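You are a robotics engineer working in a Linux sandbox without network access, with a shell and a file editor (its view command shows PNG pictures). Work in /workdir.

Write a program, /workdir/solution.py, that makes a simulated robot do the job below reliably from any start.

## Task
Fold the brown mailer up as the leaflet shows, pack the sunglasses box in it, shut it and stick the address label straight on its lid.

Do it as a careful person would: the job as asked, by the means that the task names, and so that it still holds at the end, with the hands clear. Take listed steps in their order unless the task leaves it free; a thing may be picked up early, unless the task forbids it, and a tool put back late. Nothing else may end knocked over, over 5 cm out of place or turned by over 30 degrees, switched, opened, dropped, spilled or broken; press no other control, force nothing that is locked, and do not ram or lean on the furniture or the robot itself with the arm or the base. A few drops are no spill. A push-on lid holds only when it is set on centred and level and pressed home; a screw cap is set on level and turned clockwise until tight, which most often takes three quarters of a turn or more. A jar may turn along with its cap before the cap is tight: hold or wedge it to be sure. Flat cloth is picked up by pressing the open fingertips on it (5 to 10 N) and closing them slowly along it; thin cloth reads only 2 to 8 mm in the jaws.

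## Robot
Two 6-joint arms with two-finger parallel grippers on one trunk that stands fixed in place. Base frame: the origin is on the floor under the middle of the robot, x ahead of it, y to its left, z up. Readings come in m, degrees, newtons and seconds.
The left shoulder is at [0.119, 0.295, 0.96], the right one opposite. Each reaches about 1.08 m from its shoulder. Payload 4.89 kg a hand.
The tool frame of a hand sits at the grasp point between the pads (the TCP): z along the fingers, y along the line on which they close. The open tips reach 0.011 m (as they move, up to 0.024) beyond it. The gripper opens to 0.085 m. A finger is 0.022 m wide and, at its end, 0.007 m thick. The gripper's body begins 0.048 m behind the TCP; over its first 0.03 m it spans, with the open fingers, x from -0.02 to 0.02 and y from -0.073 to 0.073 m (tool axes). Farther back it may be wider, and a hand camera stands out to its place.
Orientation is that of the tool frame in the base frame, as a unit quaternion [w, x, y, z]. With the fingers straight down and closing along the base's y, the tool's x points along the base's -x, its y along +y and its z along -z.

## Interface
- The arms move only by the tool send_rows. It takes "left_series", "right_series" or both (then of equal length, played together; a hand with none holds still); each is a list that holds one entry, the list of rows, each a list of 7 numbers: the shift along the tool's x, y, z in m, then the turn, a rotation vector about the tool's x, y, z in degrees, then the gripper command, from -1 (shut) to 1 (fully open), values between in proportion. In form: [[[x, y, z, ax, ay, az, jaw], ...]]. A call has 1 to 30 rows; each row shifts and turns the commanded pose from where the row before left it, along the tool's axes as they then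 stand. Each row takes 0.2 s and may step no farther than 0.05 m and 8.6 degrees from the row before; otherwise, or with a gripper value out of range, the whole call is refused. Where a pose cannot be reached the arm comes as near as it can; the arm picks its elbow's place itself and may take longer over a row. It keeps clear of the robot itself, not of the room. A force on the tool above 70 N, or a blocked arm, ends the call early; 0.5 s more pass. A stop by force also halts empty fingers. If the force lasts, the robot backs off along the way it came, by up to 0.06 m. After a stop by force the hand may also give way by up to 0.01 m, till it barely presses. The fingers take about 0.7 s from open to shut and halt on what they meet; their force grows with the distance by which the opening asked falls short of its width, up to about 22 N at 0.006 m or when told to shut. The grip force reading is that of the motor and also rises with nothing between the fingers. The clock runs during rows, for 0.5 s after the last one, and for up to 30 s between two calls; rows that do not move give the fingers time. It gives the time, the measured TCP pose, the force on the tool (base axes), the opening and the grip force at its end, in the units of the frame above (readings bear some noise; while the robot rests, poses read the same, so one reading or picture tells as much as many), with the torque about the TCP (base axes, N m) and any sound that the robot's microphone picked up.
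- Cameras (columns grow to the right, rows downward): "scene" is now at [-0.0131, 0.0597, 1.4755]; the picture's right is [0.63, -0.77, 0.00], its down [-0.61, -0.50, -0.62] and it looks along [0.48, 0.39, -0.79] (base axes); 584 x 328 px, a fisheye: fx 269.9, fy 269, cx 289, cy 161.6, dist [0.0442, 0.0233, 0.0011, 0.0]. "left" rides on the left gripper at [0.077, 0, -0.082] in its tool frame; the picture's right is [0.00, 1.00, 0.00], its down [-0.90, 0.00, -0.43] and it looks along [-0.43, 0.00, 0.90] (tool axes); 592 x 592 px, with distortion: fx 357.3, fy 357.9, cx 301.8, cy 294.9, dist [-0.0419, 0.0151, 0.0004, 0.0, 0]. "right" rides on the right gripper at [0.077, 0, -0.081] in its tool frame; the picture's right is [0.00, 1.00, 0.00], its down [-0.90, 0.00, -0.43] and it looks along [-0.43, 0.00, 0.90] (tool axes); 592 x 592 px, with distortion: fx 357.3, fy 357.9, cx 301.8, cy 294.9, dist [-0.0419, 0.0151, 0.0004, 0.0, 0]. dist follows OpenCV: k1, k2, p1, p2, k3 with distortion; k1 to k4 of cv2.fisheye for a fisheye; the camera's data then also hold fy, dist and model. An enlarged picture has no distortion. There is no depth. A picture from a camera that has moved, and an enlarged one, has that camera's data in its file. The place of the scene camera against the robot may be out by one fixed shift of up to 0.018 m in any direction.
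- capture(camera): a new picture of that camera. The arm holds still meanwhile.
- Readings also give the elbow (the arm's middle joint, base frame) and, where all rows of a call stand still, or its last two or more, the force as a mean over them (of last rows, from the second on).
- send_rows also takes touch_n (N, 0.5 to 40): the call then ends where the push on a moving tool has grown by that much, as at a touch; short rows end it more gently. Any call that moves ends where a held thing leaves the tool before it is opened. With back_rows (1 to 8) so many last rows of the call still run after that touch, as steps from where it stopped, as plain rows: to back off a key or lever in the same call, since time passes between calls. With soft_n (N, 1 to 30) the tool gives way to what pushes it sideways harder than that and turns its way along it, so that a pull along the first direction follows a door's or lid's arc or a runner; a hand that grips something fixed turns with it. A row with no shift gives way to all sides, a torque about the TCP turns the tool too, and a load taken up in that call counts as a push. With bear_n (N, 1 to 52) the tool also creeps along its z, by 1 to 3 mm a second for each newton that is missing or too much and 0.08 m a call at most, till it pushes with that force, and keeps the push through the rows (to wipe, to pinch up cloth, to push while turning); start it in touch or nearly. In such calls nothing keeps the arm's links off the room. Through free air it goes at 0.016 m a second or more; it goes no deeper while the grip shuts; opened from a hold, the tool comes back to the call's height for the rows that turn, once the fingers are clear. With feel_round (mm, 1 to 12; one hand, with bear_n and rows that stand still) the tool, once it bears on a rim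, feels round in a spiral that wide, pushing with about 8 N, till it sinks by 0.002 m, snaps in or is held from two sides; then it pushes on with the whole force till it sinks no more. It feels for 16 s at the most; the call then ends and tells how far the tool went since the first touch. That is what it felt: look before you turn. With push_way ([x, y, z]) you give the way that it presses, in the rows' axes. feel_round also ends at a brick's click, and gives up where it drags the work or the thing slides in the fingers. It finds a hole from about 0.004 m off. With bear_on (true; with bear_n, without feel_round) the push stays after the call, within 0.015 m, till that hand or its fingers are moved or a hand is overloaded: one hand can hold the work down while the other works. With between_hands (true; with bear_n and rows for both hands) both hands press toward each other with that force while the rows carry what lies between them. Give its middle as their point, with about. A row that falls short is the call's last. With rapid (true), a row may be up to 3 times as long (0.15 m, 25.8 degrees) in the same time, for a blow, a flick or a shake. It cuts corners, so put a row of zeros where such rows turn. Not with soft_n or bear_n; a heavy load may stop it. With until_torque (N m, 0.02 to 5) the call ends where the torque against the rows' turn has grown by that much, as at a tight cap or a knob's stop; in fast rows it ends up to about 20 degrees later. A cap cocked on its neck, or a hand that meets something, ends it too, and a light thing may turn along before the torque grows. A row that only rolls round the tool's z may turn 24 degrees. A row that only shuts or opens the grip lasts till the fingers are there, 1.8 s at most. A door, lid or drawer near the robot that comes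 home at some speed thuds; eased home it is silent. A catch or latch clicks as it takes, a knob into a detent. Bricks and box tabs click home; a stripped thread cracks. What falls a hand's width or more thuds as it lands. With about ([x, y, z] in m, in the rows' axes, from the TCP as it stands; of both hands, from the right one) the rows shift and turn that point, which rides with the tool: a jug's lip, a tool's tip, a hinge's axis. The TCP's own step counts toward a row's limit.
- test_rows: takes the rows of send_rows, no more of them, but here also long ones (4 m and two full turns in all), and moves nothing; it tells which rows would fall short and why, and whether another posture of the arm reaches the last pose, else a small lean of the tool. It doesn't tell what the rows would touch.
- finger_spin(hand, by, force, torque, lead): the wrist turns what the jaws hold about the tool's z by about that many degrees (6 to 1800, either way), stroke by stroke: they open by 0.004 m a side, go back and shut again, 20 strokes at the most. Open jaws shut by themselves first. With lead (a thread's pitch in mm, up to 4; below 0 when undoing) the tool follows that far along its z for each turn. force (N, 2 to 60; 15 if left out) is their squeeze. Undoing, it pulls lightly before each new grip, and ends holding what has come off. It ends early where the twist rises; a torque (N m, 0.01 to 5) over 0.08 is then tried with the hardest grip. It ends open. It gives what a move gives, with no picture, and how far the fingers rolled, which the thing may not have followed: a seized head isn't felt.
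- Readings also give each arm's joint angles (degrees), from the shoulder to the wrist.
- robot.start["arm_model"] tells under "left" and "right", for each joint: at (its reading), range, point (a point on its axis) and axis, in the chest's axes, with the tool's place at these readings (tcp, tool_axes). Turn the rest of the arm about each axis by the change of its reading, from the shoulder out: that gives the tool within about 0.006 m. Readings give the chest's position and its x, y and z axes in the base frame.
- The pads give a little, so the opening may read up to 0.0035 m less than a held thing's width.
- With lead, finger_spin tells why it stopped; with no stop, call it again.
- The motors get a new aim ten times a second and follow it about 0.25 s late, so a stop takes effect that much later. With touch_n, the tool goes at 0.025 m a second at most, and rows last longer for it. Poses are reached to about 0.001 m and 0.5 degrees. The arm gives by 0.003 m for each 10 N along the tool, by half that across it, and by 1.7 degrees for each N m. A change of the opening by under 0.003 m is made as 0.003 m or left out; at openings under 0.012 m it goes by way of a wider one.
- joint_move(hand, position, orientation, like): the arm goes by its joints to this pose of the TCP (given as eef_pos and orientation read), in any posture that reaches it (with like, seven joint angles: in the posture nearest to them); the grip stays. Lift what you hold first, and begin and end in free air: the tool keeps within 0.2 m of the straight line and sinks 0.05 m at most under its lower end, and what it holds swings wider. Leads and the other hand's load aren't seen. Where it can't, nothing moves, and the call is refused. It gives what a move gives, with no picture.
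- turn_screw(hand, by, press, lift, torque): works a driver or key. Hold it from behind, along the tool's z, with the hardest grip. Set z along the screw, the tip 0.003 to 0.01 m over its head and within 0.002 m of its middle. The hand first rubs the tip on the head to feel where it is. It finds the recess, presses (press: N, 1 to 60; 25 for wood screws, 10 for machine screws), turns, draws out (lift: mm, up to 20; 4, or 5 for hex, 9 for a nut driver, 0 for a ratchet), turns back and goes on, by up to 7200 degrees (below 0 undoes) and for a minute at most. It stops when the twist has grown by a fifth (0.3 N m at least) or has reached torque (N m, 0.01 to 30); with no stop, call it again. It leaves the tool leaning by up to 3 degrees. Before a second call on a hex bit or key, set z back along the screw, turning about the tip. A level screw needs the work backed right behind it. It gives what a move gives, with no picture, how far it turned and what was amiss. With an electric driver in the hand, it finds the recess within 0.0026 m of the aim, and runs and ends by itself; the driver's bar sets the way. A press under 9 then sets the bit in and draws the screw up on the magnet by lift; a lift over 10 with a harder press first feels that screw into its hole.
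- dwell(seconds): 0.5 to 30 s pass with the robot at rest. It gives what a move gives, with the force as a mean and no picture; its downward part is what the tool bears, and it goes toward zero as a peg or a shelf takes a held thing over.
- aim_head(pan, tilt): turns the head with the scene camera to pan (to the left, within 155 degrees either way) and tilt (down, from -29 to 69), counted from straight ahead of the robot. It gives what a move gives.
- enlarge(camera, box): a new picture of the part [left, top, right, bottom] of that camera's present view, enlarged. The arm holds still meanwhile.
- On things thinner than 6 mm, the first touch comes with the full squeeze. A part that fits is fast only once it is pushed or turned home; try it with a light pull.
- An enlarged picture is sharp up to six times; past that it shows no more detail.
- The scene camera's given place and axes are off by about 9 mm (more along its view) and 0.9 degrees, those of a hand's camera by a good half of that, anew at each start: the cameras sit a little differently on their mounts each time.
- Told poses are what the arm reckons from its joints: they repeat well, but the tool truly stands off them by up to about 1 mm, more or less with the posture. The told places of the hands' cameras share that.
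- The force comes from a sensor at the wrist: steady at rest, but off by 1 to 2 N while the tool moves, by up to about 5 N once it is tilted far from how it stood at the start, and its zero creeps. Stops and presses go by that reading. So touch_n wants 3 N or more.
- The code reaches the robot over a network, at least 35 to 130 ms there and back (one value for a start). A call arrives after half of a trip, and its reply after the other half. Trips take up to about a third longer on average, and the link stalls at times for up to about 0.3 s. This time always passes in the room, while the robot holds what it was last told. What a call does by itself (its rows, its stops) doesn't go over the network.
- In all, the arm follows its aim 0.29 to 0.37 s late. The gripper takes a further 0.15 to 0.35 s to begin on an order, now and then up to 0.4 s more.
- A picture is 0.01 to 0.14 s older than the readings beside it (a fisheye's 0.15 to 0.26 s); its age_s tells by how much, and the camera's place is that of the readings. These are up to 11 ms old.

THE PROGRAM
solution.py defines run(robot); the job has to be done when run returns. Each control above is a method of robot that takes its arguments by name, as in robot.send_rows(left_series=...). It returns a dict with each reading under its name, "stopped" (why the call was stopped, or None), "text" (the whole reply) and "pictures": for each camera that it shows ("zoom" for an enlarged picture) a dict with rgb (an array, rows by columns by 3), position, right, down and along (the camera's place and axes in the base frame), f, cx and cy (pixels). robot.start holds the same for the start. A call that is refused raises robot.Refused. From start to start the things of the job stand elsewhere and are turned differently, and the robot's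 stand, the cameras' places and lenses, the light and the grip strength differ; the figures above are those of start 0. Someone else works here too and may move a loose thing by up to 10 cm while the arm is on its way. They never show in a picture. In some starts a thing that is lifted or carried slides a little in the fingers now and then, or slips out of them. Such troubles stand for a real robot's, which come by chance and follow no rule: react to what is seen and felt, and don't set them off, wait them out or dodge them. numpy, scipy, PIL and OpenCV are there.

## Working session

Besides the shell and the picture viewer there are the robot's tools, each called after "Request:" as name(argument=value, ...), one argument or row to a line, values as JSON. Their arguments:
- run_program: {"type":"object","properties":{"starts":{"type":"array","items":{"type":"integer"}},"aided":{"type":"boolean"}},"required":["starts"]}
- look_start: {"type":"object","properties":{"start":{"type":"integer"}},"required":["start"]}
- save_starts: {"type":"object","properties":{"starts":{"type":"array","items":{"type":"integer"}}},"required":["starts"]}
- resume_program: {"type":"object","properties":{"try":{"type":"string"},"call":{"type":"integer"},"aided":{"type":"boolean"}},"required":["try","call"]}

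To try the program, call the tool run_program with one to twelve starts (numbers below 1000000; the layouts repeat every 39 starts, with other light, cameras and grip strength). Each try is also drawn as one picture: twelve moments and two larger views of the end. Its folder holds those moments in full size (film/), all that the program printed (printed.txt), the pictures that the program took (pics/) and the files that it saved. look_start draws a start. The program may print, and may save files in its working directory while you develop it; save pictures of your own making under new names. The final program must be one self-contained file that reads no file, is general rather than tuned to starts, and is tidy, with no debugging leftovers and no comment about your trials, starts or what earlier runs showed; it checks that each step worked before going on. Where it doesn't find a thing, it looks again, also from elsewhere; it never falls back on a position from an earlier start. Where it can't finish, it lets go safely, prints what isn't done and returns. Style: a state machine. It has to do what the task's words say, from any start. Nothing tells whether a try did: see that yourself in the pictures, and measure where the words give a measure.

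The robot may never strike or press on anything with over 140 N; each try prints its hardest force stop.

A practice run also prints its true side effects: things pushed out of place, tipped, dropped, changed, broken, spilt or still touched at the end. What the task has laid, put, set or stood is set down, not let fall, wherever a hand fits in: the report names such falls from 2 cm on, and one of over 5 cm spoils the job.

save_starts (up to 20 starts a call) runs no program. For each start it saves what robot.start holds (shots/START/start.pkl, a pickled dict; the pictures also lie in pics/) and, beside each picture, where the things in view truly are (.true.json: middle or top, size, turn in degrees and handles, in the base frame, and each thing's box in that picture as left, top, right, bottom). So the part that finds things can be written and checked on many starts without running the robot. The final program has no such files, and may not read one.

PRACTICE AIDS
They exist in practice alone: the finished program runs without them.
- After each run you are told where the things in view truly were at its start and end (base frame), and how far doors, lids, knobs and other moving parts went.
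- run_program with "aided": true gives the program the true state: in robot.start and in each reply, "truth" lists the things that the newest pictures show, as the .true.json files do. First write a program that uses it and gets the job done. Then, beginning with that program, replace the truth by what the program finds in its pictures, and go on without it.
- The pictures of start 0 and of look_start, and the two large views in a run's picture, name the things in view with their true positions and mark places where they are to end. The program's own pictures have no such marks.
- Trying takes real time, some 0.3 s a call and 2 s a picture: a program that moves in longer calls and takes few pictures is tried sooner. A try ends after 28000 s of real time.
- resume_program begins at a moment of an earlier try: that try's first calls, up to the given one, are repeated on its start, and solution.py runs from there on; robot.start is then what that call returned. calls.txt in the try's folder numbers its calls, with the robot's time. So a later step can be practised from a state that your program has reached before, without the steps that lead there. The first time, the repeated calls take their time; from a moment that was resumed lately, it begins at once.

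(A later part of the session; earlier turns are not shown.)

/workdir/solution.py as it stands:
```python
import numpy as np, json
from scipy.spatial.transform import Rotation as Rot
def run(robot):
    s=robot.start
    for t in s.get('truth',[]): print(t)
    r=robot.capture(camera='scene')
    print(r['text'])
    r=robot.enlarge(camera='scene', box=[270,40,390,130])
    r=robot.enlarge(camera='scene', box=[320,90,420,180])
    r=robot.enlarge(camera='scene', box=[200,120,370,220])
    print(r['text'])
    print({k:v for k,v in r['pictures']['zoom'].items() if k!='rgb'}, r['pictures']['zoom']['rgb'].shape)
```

View /workdir/runs/003_start9/pics/002_zoom.png

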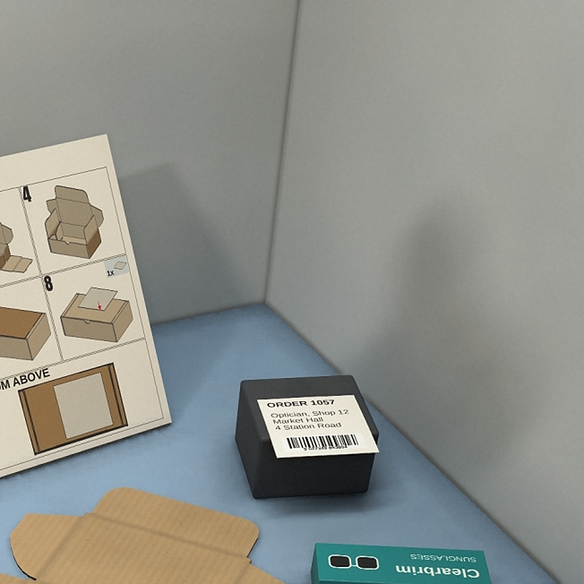

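View /workdir/runs/003_start9/pics/003_zoom.png

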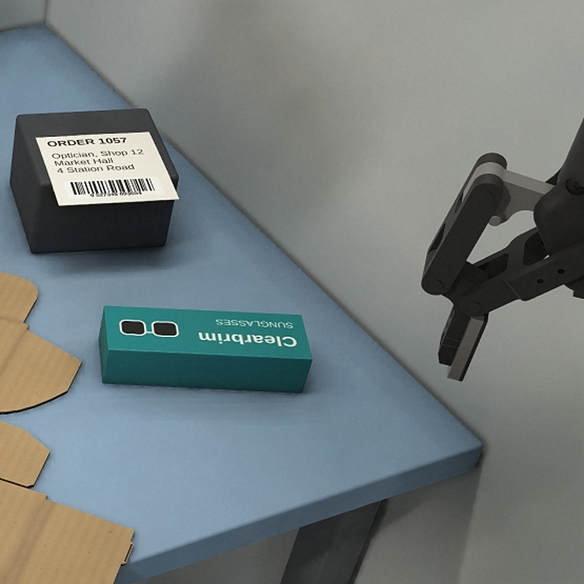

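View /workdir/runs/003_start9/pics/004_zoom.png

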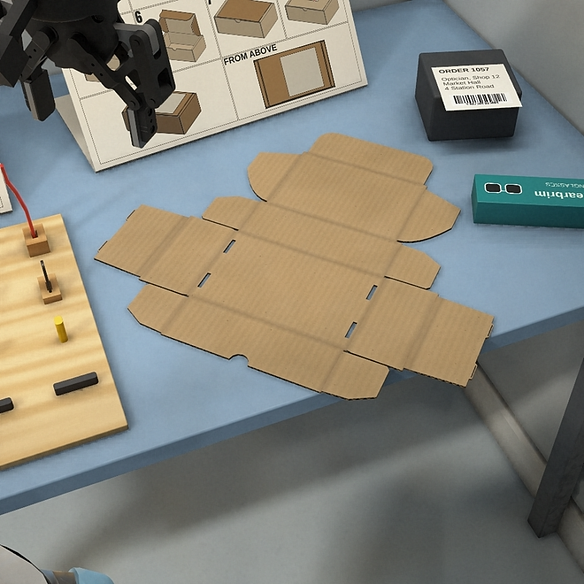

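View /workdir/runs/003_start9/film.png

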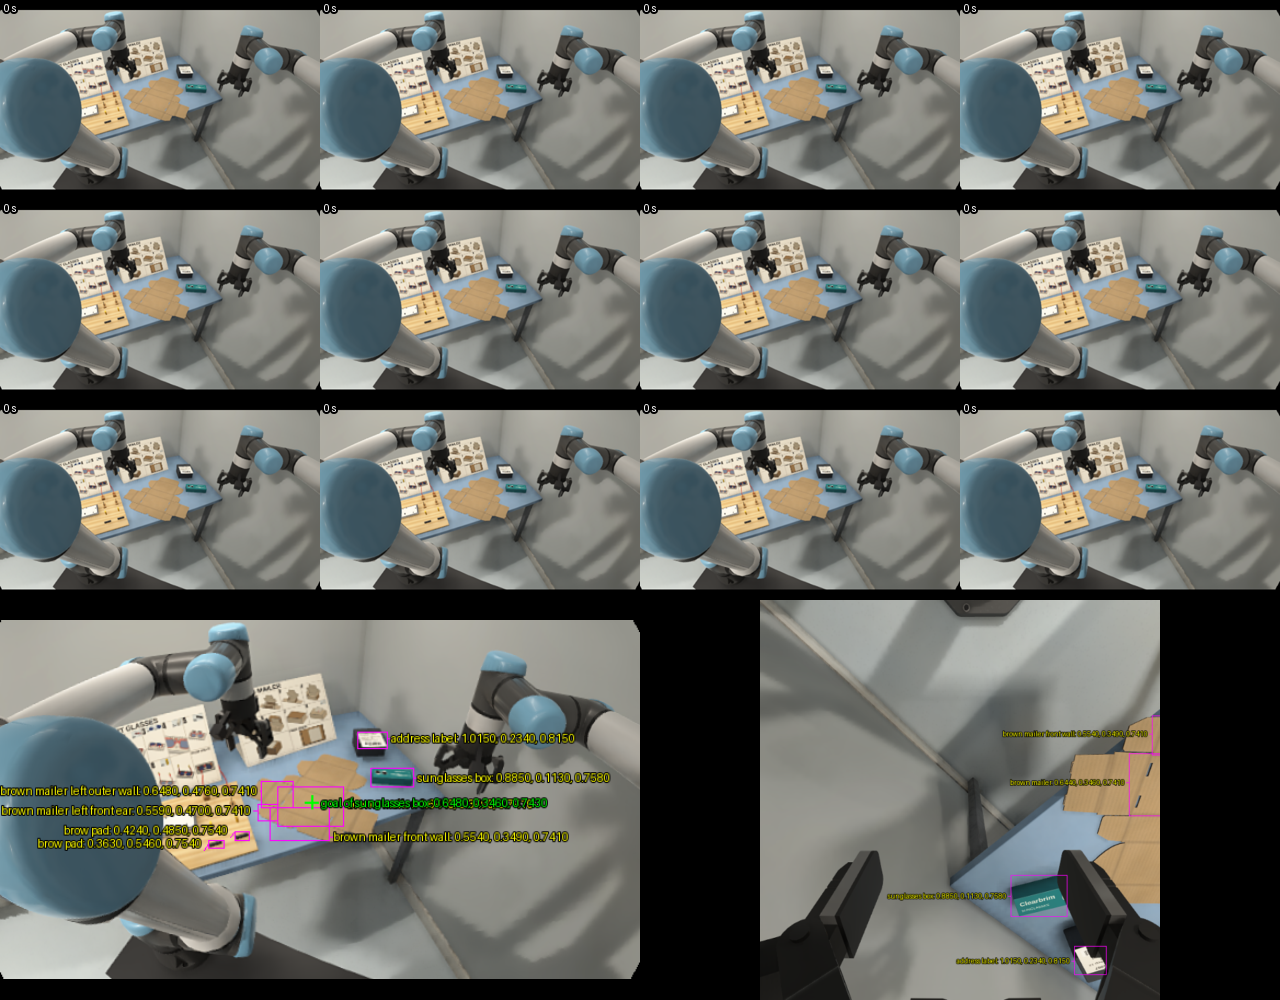

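```bash
cd /workdir; cat > dev/lib0.py <<'EOF'
import numpy as np, json, pickle
from scipy.spatial.transform import Rotation as Rot, Slerp
np.set_printoptions(precision=4, suppress=True, linewidth=200)
def q2R(q): return Rot.from_quat([q[1],q[2],q[3],q[0]]).as_matrix()
def R2q(R):
    x,y,z,w=Rot.from_matrix(R).as_quat(); return [float(w),float(x),float(y),float(z)]
def Rz(d): return Rot.from_euler('z',d,degrees=True).as_matrix()
def Ry(d): return Rot.from_euler('y',d,degrees=True).as_matrix()
def Rx(d): return Rot.from_euler('x',d,degrees=True).as_matrix()
DOWN=np.diag([-1.,1,-1])
class Bot:
    def __init__(s,robot):
        s.r=robot; s.last=robot.start; s.jaw={'left':1.,'right':1.}
    def pose(s,h):
        return np.array(s.last[h+'_eef_pos']), q2R(s.last[h+'_orientation'])
    def rows(s,h,p,R,jaw=None,step=0.04,turn=8.):
        p0,R0=s.pose(h)
        if jaw is not None: s.jaw[h]=jaw
        rv=Rot.from_matrix(R0.T@R).as_rotvec(degrees=True)
        n=max(1,int(np.ceil(max(np.linalg.norm(p-p0)/step,np.linalg.norm(rv)/turn))))
        out=[];Rc=R0
        for i in range(n):
            out.append([*map(float,Rc.T@(p-p0)/n),*map(float,rv/n),s.jaw[h]])
            Rc=Rc@Rot.from_rotvec(rv/n,degrees=True).as_matrix()
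        return out
    def go(s,h,p,R,jaw=None,step=0.04,turn=8.,**kw):
        rows=s.rows(h,np.array(p,float),R,jaw,step,turn)
        for i in range(0,len(rows),30):
            s.last=s.r.send_rows(**{h+'_series':[rows[i:i+30]]},**kw)
            if s.last['stopped']: print('stopped',s.last['stopped']); break
        return s.last
EOF
cat dev/lib0.py > solution.py; cat >> solution.py <<'EOF'
def run(robot):
    b=Bot(robot)
    T={t['name']:t for t in robot.start['truth']}
    c=np.array(T['brown mailer']['centre'])
    print(b.pose('left'),b.pose('right'))
    # look at leaflet
    r=b.go('left',[0.66,0.42,1.0],Rz(45)@Ry(-25)@DOWN)
    print(r['text']); print(r.keys(), r['pictures'].keys())
    r=robot.capture(camera='left')
    r=b.go('left',[0.66,0.42,1.0],Rz(45+180-360)@DOWN) if 0 else None
    r=b.go('left',[0.60,0.65,1.15],DOWN)
    robot.capture(camera='scene')
    robot.enlarge(camera='scene',box=[205,40,315,150])
    robot.enlarge(camera='scene',box=[215,50,265,100])
    robot.enlarge(camera='scene',box=[255,45,305,95])
    robot.enlarge(camera='scene',box=[220,85,270,135])
    robot.enlarge(camera='scene',box=[260,80,310,130])
    r=b.go('left',[0.60,0.346,1.15],Ry(25)@DOWN)
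    r=robot.capture(camera='left')
    r=b.go('left',[0.60,0.346,1.05],Ry(25)@DOWN)
    r=robot.capture(camera='left')
    print(r.keys())
    for t in r['truth']: print(t)
EOF
```

```text
(no output)
```

Request:
run_program(
  starts=[9],
  aided=true,
)

```text
start 9: the program ran to its end; ended at 9 s after 13 calls; force stops 0; side effects: none; picture: runs/004_start9/film.png
truly, at the start (base frame, m): brown mailer middle [0.644, 0.346, 0.741], turned -92.0 degrees; sunglasses box middle [0.885, 0.113, 0.758], turned 109.0 degrees; brown mailer inside top [0.648, 0.346, 0.743], turned -92.0 degrees; address label middle [1.015, 0.234, 0.815], turned -62.0 degrees; ear grip middle [0.474, 0.535, 0.764], turned -45.0 degrees; brow pad middle [0.424, 0.485, 0.754], turned -45.0 degrees; side shield middle [0.526, 0.587, 0.772], turned -45.0 degrees; brown mailer left front ear middle [0.559, 0.47, 0.741], turned to -0.0 degrees (shut 90.0, open 0.0); brown mailer front wall middle [0.554, 0.349, 0.741], turned to 0.0 degrees (shut 90.0, open 0.0); ear grip middle [0.413, 0.595, 0.764], turned -45.0 degrees; brow pad middle [0.363, 0.546, 0.754], turned -45.0 degrees; left sport temple middle [0.578, 0.647, 0.816], turned -45.0 degrees; side shield middle [0.465, 0.647, 0.772], turned -45.0 degrees; brown mailer left outer wall middle [0.648, 0.476, 0.741], turned to -0.0 degrees (shut 90.0, open 0.0); right sport temple middle [0.525, 0.699, 0.816], turned -45.0 degrees; brown mailer left wall top middle [0.649, 0.511, 0.741], turned to 0.0 degrees (shut 90.0, open 0.0)
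truly, at the end (base frame, m): brown mailer middle [0.644, 0.346, 0.741], turned -92.0 degrees; sunglasses box middle [0.885, 0.113, 0.758], turned 109.0 degrees; brown mailer inside top [0.648, 0.346, 0.743], turned -92.0 degrees; address label middle [1.015, 0.234, 0.815], turned -62.0 degrees; brown mailer front wall middle [0.554, 0.349, 0.741], turned to 0.0 degrees (shut 90.0, open 0.0); brown mailer right front ear middle [0.552, 0.228, 0.741], turned to -0.0 degrees (shut 90.0, open 0.0); brown mailer left front ear middle [0.559, 0.47, 0.741], turned to -0.0 degrees (shut 90.0, open 0.0); brown mailer back wall middle [0.735, 0.344, 0.741], turned to -0.0 degrees (shut 90.0, open 0.0); brown mailer right outer wall middle [0.641, 0.216, 0.741], turned to -0.0 degrees (shut 90.0, open 0.0); brown mailer left outer wall middle [0.648, 0.476, 0.741], turned to -0.0 degrees (shut 90.0, open 0.0); brown mailer right wall top middle [0.64, 0.181, 0.741], turned to -0.0 degrees (shut 90.0, open 0.0); brown mailer left wall top middle [0.649, 0.511, 0.741], turned to 0.0 degrees (shut 90.0, open 0.0); brown mailer right back ear middle [0.73, 0.222, 0.741], turned to 0.0 degrees (shut 90.0, open 0.0); brown mailer left back ear middle [0.737, 0.465, 0.741], turned to 0.0 degrees (shut 90.0, open 0.0); ear grip middle [0.474, 0.535, 0.764], turned -45.0 degrees; brown mailer right inner wall middle [0.639, 0.147, 0.741], turned to 0.0 degrees (shut 90.0, open 0.0)
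truly, parts that move: brown mailer left front ear turns from 90 (shut) to 0 (open) degrees: -0 at the start, -0 to -0 on the way, -0 at the end; brown mailer front wall turns from 90 (shut) to 0 (open) degrees: 0 at the start, 0 to 0 on the way, 0 at the end; brown mailer left outer wall turns from 90 (shut) to 0 (open) degrees: -0 at the start, -0 to -0 on the way, -0 at the end; brown mailer left wall top turns from 90 (shut) to 0 (open) degrees: 0 at the start, 0 to 0 on the way, 0 at the end; brown mailer left back ear turns from 90 (shut) to 0 (open) degrees: 0 at the start, 0 to 0 on the way, 0 at the end; brown mailer back wall turns from 90 (shut) to 0 (open) degrees: -0 at the start, -0 to -0 on the way, -0 at the end; brown mailer left inner wall turns from 90 (shut) to 0 (open) degrees: 0 at the start, 0 to 0 on the way, 0 at the end; brown mailer left lid wing turns from 90 (shut) to 0 (open) degrees: 0 at the start, 0 to 0 on the way, 0 at the end
bel', 'centre': [1.015, 0.234, 0.815], 'size': [0.1, 0.1, 0.0], 'yaw': -62.0, 'tilt': 0, 'foot_top_z': [0.814, 0.816]}
{'name': 'brown mailer front wall', 'centre': [0.554, 0.349, 0.741], 'moves': 'turns', 'axis': [0.03, 1.0, 0.0], 'pivot': [0.585, 0.348, 0.741], 'now': 0.0, 'shut_open': [90.0, 0.0]}
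{'name': 'brown mailer right front ear', 'centre': [0.552, 0.228, 0.741], 'handles': [[0.555, 0.207, 0.741]], 'moves': 'turns', 'axis': [-1.0, 0.03, 0.0], 'pivot': [0.55, 0.254, 0.741], 'now': -0.0, 'shut_open': [90.0, 0.0]}
{'name': 'brown mailer left front ear', 'centre': [0.559, 0.47, 0.741], 'handles': [[0.563, 0.49, 0.741]], 'moves': 'turns', 'axis': [1.0, -0.03, 0.0], 'pivot': [0.556, 0.444, 0.741], 'now': -0.0, 'shut_open': [90.0, 0.0]}
{'name': 'brown mailer back wall', 'centre': [0.735, 0.344, 0.741], 'moves': 'turns', 'axis': [-0.03, -1.0, 0.0], 'pivot': [0.703, 0.344, 0.741], 'now': -0.0, 'shut_open': [90.0, 0.0]}
{'name': 'brown mailer right outer wall', 'centre': [0.641, 0.216, 0.741], 'moves': 'turns', 'axis': [-1.0, 0.03, 0.0], 'pivot': [0.641, 0.248, 0.741], 'now': -0.0, 'shut_open': [90.0, 0.0]}
{'name': 'brown mailer left outer wall', 'centre': [0.648, 0.476, 0.741], 'moves': 'turns', 'axis': [1.0, -0.03, 0.0], 'pivot': [0.647, 0.444, 0.741], 'now': -0.0, 'shut_open': [90.0, 0.0]}
{'name': 'brown mailer right wall top', 'centre': [0.64, 0.181, 0.741], 'moves': 'turns', 'axis': [-1.0, 0.03, 0.0], 'pivot': [0.64, 0.185, 0.741], 'now': -0.0, 'shut_open': [90.0, 0.0]}
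{'name': 'brown mailer left wall top', 'centre': [0.649, 0.511, 0.741], 'moves': 'turns', 'axis': [1.0, -0.03, 0.0], 'pivot': [0.649, 0.507, 0.741], 'now': 0.0, 'shut_open': [90.0, 0.0]}
{'name': 'brown mailer right back ear', 'centre': [0.73, 0.222, 0.741], 'handles': [[0.725, 0.202, 0.741]], 'moves': 'turns', 'axis': [-1.0, 0.03, 0.0], 'pivot': [0.733, 0.249, 0.741], 'now': 0.0, 'shut_open': [90.0, 0.0]}
{'name': 'brown mailer left back ear', 'centre': [0.737, 0.465, 0.741], 'handles': [[0.733, 0.486, 0.741]], 'moves': 'turns', 'axis': [1.0, -0.03, 0.0], 'pivot': [0.738, 0.438, 0.741], 'now': 0.0, 'shut_open': [90.0, 0.0]}
{'name': 'ear grip', 'centre': [0.474, 0.535, 0.764], 'size': [0.008, 0.012, 0.03], 'yaw': -45.0, 'tilt': 0, 'foot_top_z': [0.749, 0.779]}
{'name': 'brown mailer right inner wall', 'centre': [0.639, 0.147, 0.741], 'handles': [[0.638, 0.124, 0.741]], 'moves': 'turns', 'axis': [-1.0, 0.03, 0.0], 'pivot': [0.64, 0.178, 0.741], 'now': 0.0, 'shut_open': [90.0, 0.0]}
```

```bash
cd /workdir; ls runs/004_start9/pics; cat runs/004_start9/calls.txt; head -40 runs/004_start9/printed.txt
```

```text
000_left.json
000_left.png
000_right.json
000_right.png
000_scene.json
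000_scene.png
002_left.json
002_left.png
004_scene.json
004_scene.png
005_zoom.json
005_zoom.png
006_zoom.json
006_zoom.png
007_zoom.json
007_zoom.png
008_zoom.json
008_zoom.png
009_zoom.json
009_zoom.png
011_left.json
011_left.png
013_left.json
013_left.png
1 2.2 s send_rows
2 2.2 s capture
3 4.6 s send_rows
4 4.6 s capture
5 4.7 s enlarge
6 4.8 s enlarge
7 4.9 s enlarge
8 4.9 s enlarge
9 5.0 s enlarge
10 7.4 s send_rows
11 7.4 s capture
12 8.8 s send_rows
13 8.9 s capture
(array([0.4716, 0.4355, 1.0675]), array([[-1.,  0.,  0.],
       [ 0.,  1.,  0.],
       [ 0.,  0., -1.]])) (array([ 0.5566, -0.0679,  1.0636]), array([[-1.   ,  0.   ,  0.   ],
       [ 0.   ,  1.   ,  0.002],
       [ 0.   ,  0.002, -1.   ]]))
time: 2.2
left_eef_pos: [0.6598, 0.4194, 0.9999]
left_orientation: [0.199, -0.373, 0.903, 0.081]
left_ft_force: [-1.2, -0.8, -0.5]
left_ft_torque: [0.22, -0.11, -0.02]
left_gripper_width: 0.0853
left_finger_force: 0.0
left_joint angles: [-6.8, 10.8, 0.0, 108.6, 139.4, 105.0, 35.4]
left_elbow: [0.1401, 0.4221, 1.377]
right_eef_pos: [0.5567, -0.068, 1.0635]
right_orientation: [0.0, 0.0, 1.0, 0.001]
right_ft_force: [-0.3, 0.1, 0.1]
right_ft_torque: [-0.03, -0.04, -0.01]
right_gripper_width: 0.0853
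right_finger_force: 0.0
right_joint angles: [22.6, 14.6, 0.0, 85.0, 99.7, 89.9, 22.6]
right_elbow: [0.1561, -0.3721, 1.371]
left joints allow a turn about the tool's z of: [210.0, -140.0]
chest position: [-0.0, 0.0, 0.96]
chest axes: [[1.0, -0.0001, -0.0001], [0.0001, 1.0, 0.0], [0.0001, 0.0, 1.0]]
head pan, tilt: [23.3, 45.2]
dict_keys(['stopped', 'text', 'time', 'left_eef_pos', 'left_orientation', 'left_ft_force', 'left_ft_torque', 'left_gripper_width', 'left_finger_force', 'left_joint angles', 'left_elbow', 'right_eef_pos', 'right_orientation', 'right_ft_force', 'right_ft_torque', 'right_gripper_width', 'right_finger_force', 'right_joint angles', 'right_elbow', "left joints allow a turn about the tool's z of", 'chest position', 'chest axes', 'head pan, tilt', 'truth', 'pictures']) dict_keys([])
dict_keys(['stopped', 'text', 'taken', 'truth', 'pictures'])
{'name': 'brown mailer', 'centre': [0.644, 0.346, 0.741], 'size': [0.196, 0.118, 0.003], 'yaw': -92.0, 'tilt': 0, 'foot_top_z': [0.74, 0.743]}
{'name': 'sunglasses box', 'centre': [0.885, 0.113, 0.758], 'size': [0.155, 0.054, 0.036], 'yaw': 109.0, 'tilt': 0, 'foot_top_z': [0.74, 0.776]}
{'name': 'brown mailer inside', 'top': [0.648, 0.346, 0.743], 'size': [0.152, 0.091], 'yaw': -92.0}
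{'name': 'address label', 'centre': [1.015, 0.234, 0.815], 'size': [0.1, 0.1, 0.0], 'yaw': -62.0, 'tilt': 0, 'foot_top_z': [0.814, 0.816]}
{'name': 'brown mailer front wall', 'centre': [0.554, 0.349, 0.741], 'moves': 'turns', 'axis': [0.03, 1.0, 0.0], 'pivot': [0.585, 0.348, 0.741], 'now': 0.0, 'shut_open': [90.0, 0.0]}
{'name': 'brown mailer right front ear', 'centre': [0.552, 0.228, 0.741], 'handles': [[0.555, 0.207, 0.741]], 'moves': 'turns', 'axis': [-1.0, 0.03, 0.0], 'pivot': [0.55, 0.254, 0.741], 'now': -0.0, 'shut_open': [90.0, 0.0]}
{'name': 'brown mailer left front ear', 'centre': [0.559, 0.47, 0.741], 'handles': [[0.563, 0.49, 0.741]], 'moves': 'turns', 'axis': [1.0, -0.03, 0.0], 'pivot': [0.556, 0.444, 0.741], 'now': -0.0, 'shut_open': [90.0, 0.0]}
{'name': 'brown mailer back wall', 'centre': [0.735, 0.344, 0.741], 'moves': 'turns', 'axis': [-0.03, -1.0, 0.0], 'pivot': [0.703, 0.344, 0.741], 'now': -0.0, 'shut_open': [90.0, 0.0]}
{'name': 'brown mailer right outer wall', 'centre': [0.641, 0.216, 0.741], 'moves': 'turns', 'axis': [-1.0, 0.03, 0.0], 'pivot': [0.641, 0.248, 0.741], 'now': -0.0, 'shut_open': [90.0, 0.0]}
{'name': 'brown mailer left outer wall', 'centre': [0.648, 0.476, 0.741], 'moves': 'turns', 'axis': [1.0, -0.03, 0.0], 'pivot': [0.647, 0.444, 0.741], 'now': -0.0, 'shut_open': [90.0, 0.0]}
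{'name': 'brown mailer right wall top', 'centre': [0.64, 0.181, 0.741], 'moves': 'turns', 'axis': [-1.0, 0.03, 0.0], 'pivot': [0.64, 0.185, 0.741], 'now': -0.0, 'shut_open': [90.0, 0.0]}
{'name': 'brown mailer left wall top', 'centre': [0.649, 0.511, 0.741], 'moves': 'turns', 'axis': [1.0, -0.03, 0.0], 'pivot': [0.649, 0.507, 0.741], 'now': 0.0, 'shut_open': [90.0, 0.0]}
```

View /workdir/runs/004_start9/pics/005_zoom.png

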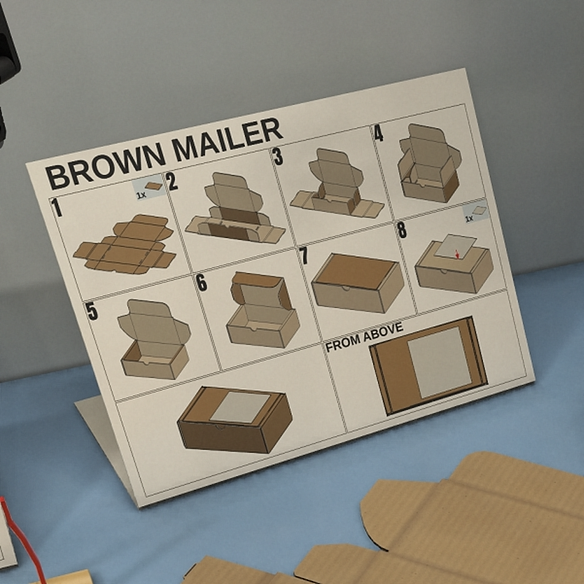

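View /workdir/runs/004_start9/pics/002_left.png

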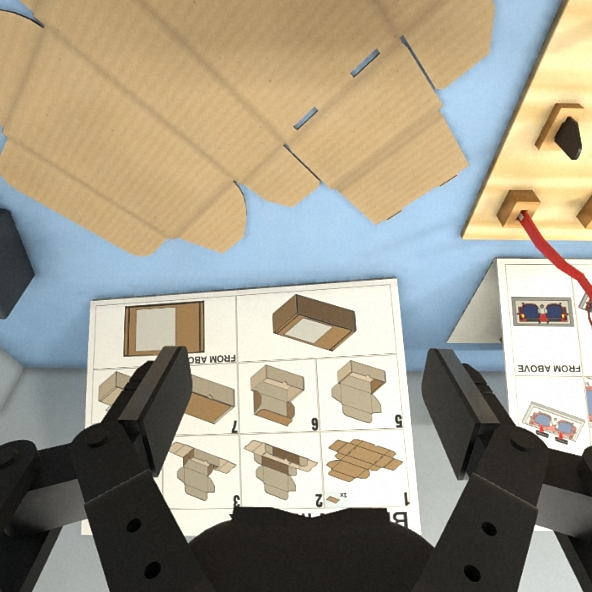

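View /workdir/runs/004_start9/pics/013_left.png

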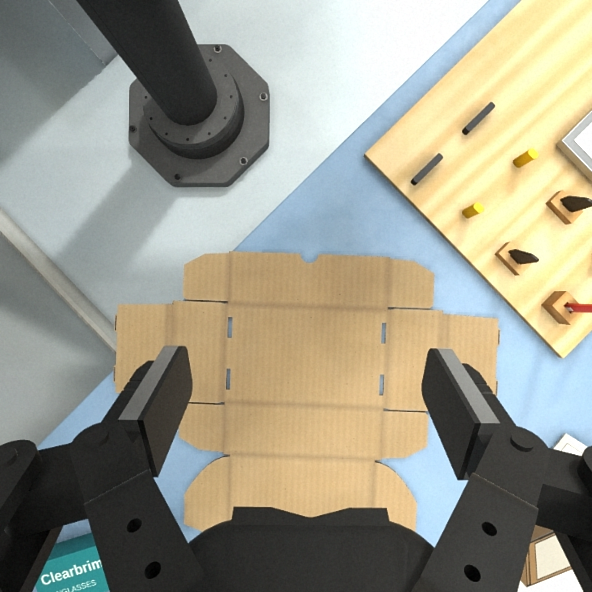

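```bash
cd /workdir; python3 -c "
from PIL import Image
import numpy as np
ims=[np.array(Image.open(f'runs/004_start9/pics/00{i}_zoom.png').convert('RGB')) for i in (6,7,8,9)]
Image.fromarray(np.vstack([np.hstack(ims[:2]),np.hstack(ims[2:])])).save('/tmp/m.png')
"
```

```text
(no output)
```

View /tmp/m.png

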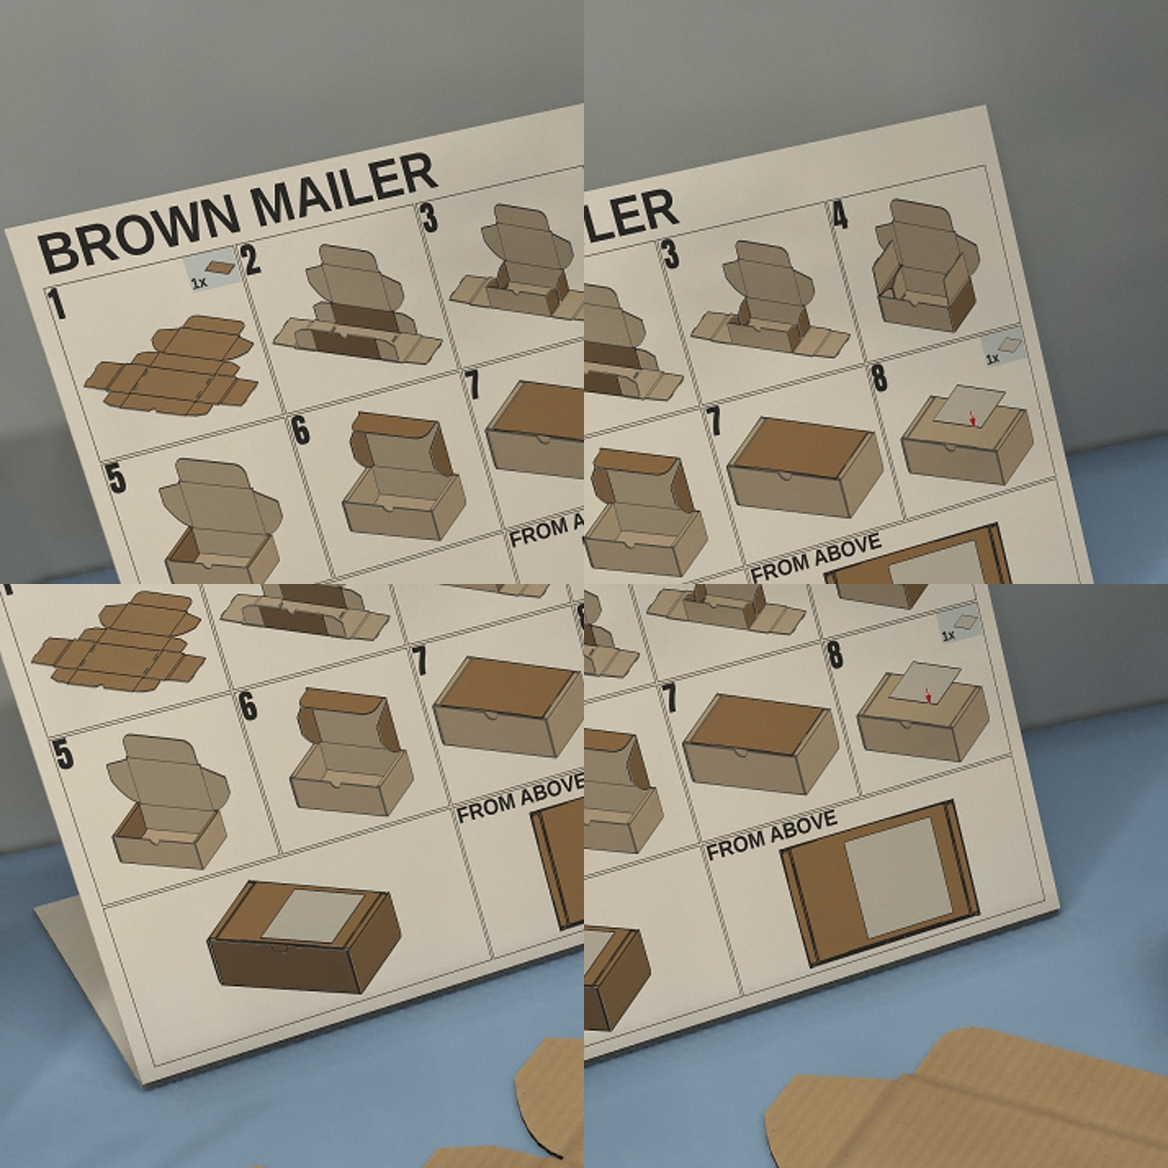

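```bash
cd /workdir; cat > dev/cam.py <<'EOF'
import numpy as np, cv2, json, pickle
from PIL import Image
def project(pic, P):
    P=np.asarray(P,float); d=P-np.array(pic['position'])
    x=d@np.array(pic['right']); y=d@np.array(pic['down']); z=d@np.array(pic['along'])
    f=pic['f']; fy=pic.get('fy',f); m=pic.get('model'); k=pic.get('dist')
    if m=='fisheye':
        r=np.hypot(x,y)+1e-12; th=np.arctan2(r,z); t2=th*th
        td=th*(1+k[0]*t2+k[1]*t2**2+k[2]*t2**3+k[3]*t2**4); a=x/r*td; b=y/r*td
        bad=th>1.45
    else:
        bad=z<1e-3; z=np.maximum(z,1e-3); a=x/z; b=y/z
        if k is not None:
            r2=a*a+b*b; bad=bad|(r2>2.2); s=1+k[0]*r2+k[1]*r2**2+k[4]*r2**3
            a,b=a*s+2*k[2]*a*b+k[3]*(r2+2*a*a), b*s+k[2]*(r2+2*b*b)+2*k[3]*a*b
    uv=np.stack([pic['cx']+f*a, pic['cy']+fy*b],-1)
    uv[bad]=-1e4
    return uv
def load(path):
    pic=json.load(open(path[:-4]+'.json')); pic['rgb']=np.array(Image.open(path).convert('RGB')); return pic
def rect(pic, c, ex, ey, w, h, res):
    # picture of plane: columns along ex, rows along -ey
    us=(np.arange(int(w/res))+.5)*res-w/2; vs=h/2-(np.arange(int(h/res))+.5)*res
    U,V=np.meshgrid(us,vs)
    P=np.array(c)+U[...,None]*np.array(ex)+V[...,None]*np.array(ey)
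    uv=project(pic,P).astype(np.float32)
    return cv2.remap(pic['rgb'],uv[...,0],uv[...,1],cv2.INTER_LINEAR)
EOF
python3 -c "
import sys; sys.path.insert(0,'dev')
from cam import *
ims=[]
for i in range(39):
    p=pickle.load(open(f'shots/{i}/start.pkl','rb'))['pictures']['scene']
    im=rect(p,[0.65,0.05,0.74],[0,-1,0],[1,0,0],1.6,1.3,0.0064).copy()
    cv2.putText(im,str(i),(3,15),0,0.5,(255,255,0),1)
    for y in (0.42,-0.42): cv2.circle(im,(int((0.85-y)/0.0064),int((1.3-0.06)/0.0064)),4,(255,0,0),-1)
    ims.append(im)
ims+= [ims[0]*0]*3
Image.fromarray(np.vstack([np.hstack(ims[i*7:i*7+7]) for i in range(6)])).save('/tmp/m.png')
"
```

```text
(no output)
```

View /tmp/m.png

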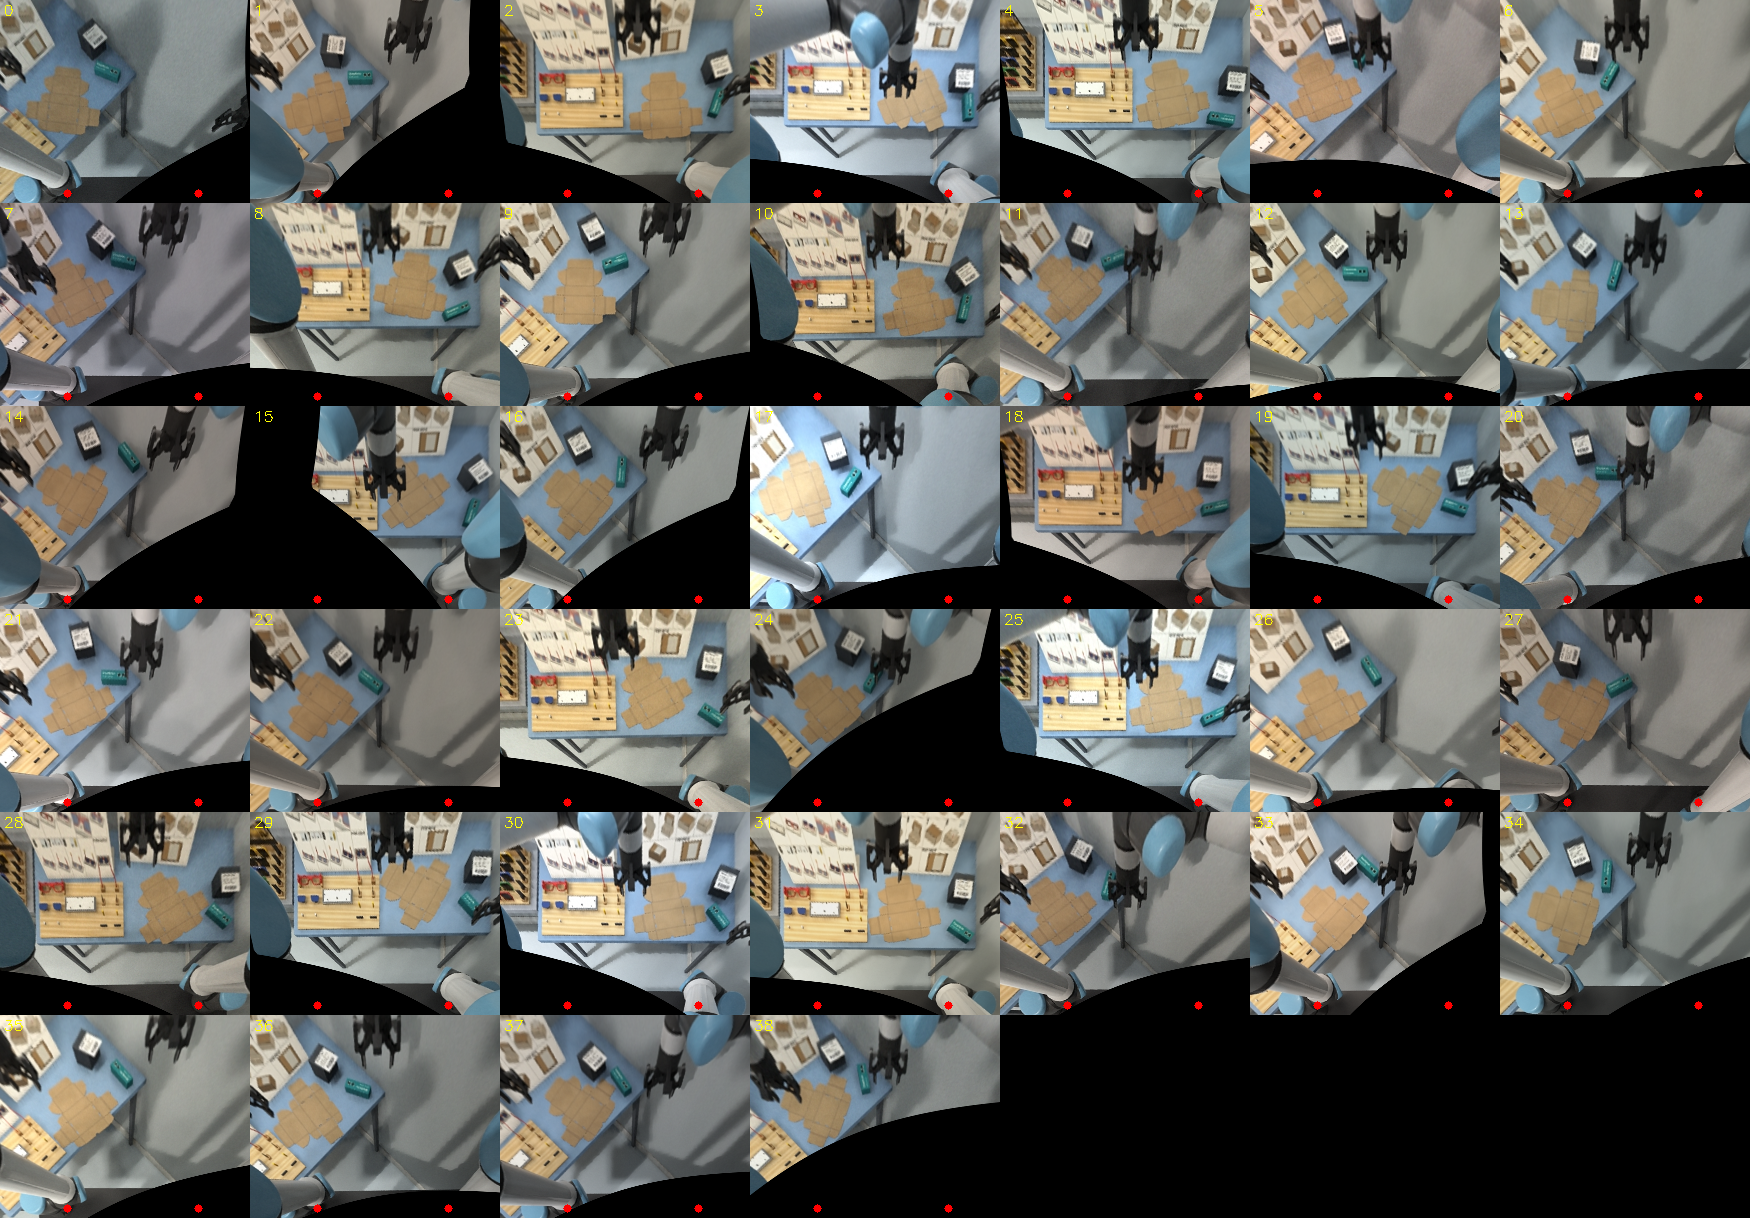

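```bash
cd /workdir; python3 -c "
import sys; sys.path.insert(0,'dev')
from cam import *
p=pickle.load(open(f'shots/0/start.pkl','rb'))['pictures']['left']
yaw=np.radians(-97.3)
ex=np.array([np.cos(yaw),np.sin(yaw),0]); ey=np.array([-ex[1],ex[0],0])
c=np.array([0.581,0.401,0.743])+0.09*ey
im=rect(p,c,ex,ey,0.52,0.48,0.0004).copy()
for u in np.arange(-0.25,0.251,0.05):
    x=int((u+0.26)/0.0004); cv2.line(im,(x,0),(x,im.shape[0]),(255,0,0),1); cv2.putText(im,'%d'%round(u*1000),(x+2,12),0,0.4,(255,255,0))
for v in np.arange(-0.15,0.33,0.05):
    y=int((0.24-(v-0.09))/0.0004); cv2.line(im,(0,y),(im.shape[1],y),(255,0,0),1); cv2.putText(im,'%d'%round(v*1000),(2,y-2),0,0.4,(255,255,0))
Image.fromarray(im).save('/tmp/m.png')
"
python3 - <<'EOF'
import json,glob,numpy as np
# hinge geometry in the mailer frame, averaged over all starts
acc={}
for i in range(39):
    T={}
    for c in ['scene','left','right']:
        for t in json.load(open(f'/workdir/shots/{i}/pics/000_{c}.true.json'))['things']: T[t['name']]=t
    m=T['brown mailer']; y=np.radians(m['yaw']); R=np.array([[np.cos(y),np.sin(y)],[-np.sin(y),np.cos(y)]])
    for n,t in T.items():
        if n.startswith('brown mailer '):
            for k in ('centre','pivot','top'):
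                if k in t: acc.setdefault((n,k),[]).append(R@(np.array(t[k][:2])-m['centre'][:2]))
            for h in t.get('handles',[]): acc.setdefault((n,'h'),[]).append(R@(np.array(h[:2])-m['centre'][:2]))
for k in sorted(acc): print(k,len(acc[k]),np.round(np.mean(acc[k],0)*1000,1),np.round(np.std(acc[k],0)*1000,1))
EOF
```

```text
('brown mailer back wall', 'centre') 16 [-0.  90.6] [0.4 0.3]
('brown mailer back wall', 'pivot') 16 [-0. 59.] [0.4 0.3]
('brown mailer front wall', 'centre') 13 [ -0.1 -90.2] [0.7 0.5]
('brown mailer front wall', 'pivot') 13 [ -0.1 -59. ] [0.6 0.2]
('brown mailer inside', 'top') 39 [-0.1  4. ] [0.4 0.4]
('brown mailer left back ear', 'centre') 36 [-121.1   89.4] [0.5 0.7]
('brown mailer left back ear', 'h') 36 [-141.9   85.5] [0.5 0.8]
('brown mailer left back ear', 'pivot') 36 [-94.8  91.5] [0.6 0.6]
('brown mailer left front ear', 'centre') 25 [-121.3  -89. ] [0.6 0.7]
('brown mailer left front ear', 'h') 25 [-141.9  -85.1] [0.7 0.8]
('brown mailer left front ear', 'pivot') 25 [-94.9 -91.1] [0.6 0.6]
('brown mailer left inner wall', 'centre') 35 [-1.992e+02  1.000e-01] [0.3 1.1]
('brown mailer left inner wall', 'h') 35 [-222.4    0.3] [0.4 1.2]
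('brown mailer left inner wall', 'pivot') 35 [-168.2    0.3] [0.4 0.9]
('brown mailer left lid wing', 'centre') 19 [-110.1  180.3] [0.8 0.6]
('brown mailer left lid wing', 'h') 19 [-132.7  192.4] [0.9 0.5]
('brown mailer left lid wing', 'pivot') 19 [-86.7 177.9] [1.  0.6]
('brown mailer left outer wall', 'centre') 36 [-130.1    0.2] [0.4 0.8]
('brown mailer left outer wall', 'pivot') 36 [-98.4   0.1] [0.4 0.6]
('brown mailer left wall top', 'centre') 37 [-164.9    0.2] [0.4 0.9]
('brown mailer left wall top', 'pivot') 37 [-161.3    0.2] [0.3 0.9]
('brown mailer lid', 'centre') 9 [  0.5 179. ] [0.9 0.2]
('brown mailer lid', 'pivot') 9 [  0.2 121.7] [0.7 0.4]
('brown mailer right back ear', 'centre') 2 [121.6  88. ] [0.2 0.3]
('brown mailer right back ear', 'h') 2 [142.6  84.1] [0.  0.1]
('brown mailer right back ear', 'pivot') 2 [95.2 90.2] [0.3 0. ]
('brown mailer right front ear', 'centre') 8 [120.9 -89.2] [0.7 0.7]
('brown mailer right front ear', 'h') 8 [141.9 -85.2] [0.6 0.7]
('brown mailer right front ear', 'pivot') 8 [ 94.7 -91.3] [0.6 0.7]
('brown mailer right inner wall', 'centre') 1 [199.4  -0.9] [0. 0.]
('brown mailer right inner wall', 'h') 1 [222.4  -1.5] [0. 0.]
('brown mailer right inner wall', 'pivot') 1 [168.4  -0.7] [0. 0.]
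('brown mailer right lid wing', 'centre') 2 [111.4 179.2] [0.1 0.1]
('brown mailer right lid wing', 'h') 2 [133.9 191. ] [0.4 0.1]
('brown mailer right lid wing', 'pivot') 2 [ 87.9 177.6] [0.1 0. ]
('brown mailer right outer wall', 'centre') 1 [130.2  -1.1] [0. 0.]
('brown mailer right outer wall', 'pivot') 1 [98.2 -0.9] [0. 0.]
('brown mailer right wall top', 'centre') 1 [165.3  -1.5] [0. 0.]
('brown mailer right wall top', 'pivot') 1 [161.3  -1.3] [0. 0.]
('brown mailer tuck flap', 'centre') 6 [  1.  264.5] [1.3 0.5]
('brown mailer tuck flap', 'h') 6 [  1.1 284.5] [1.2 0.3]
('brown mailer tuck flap', 'pivot') 6 [  0.8 236.6] [1.1 0.3]
```

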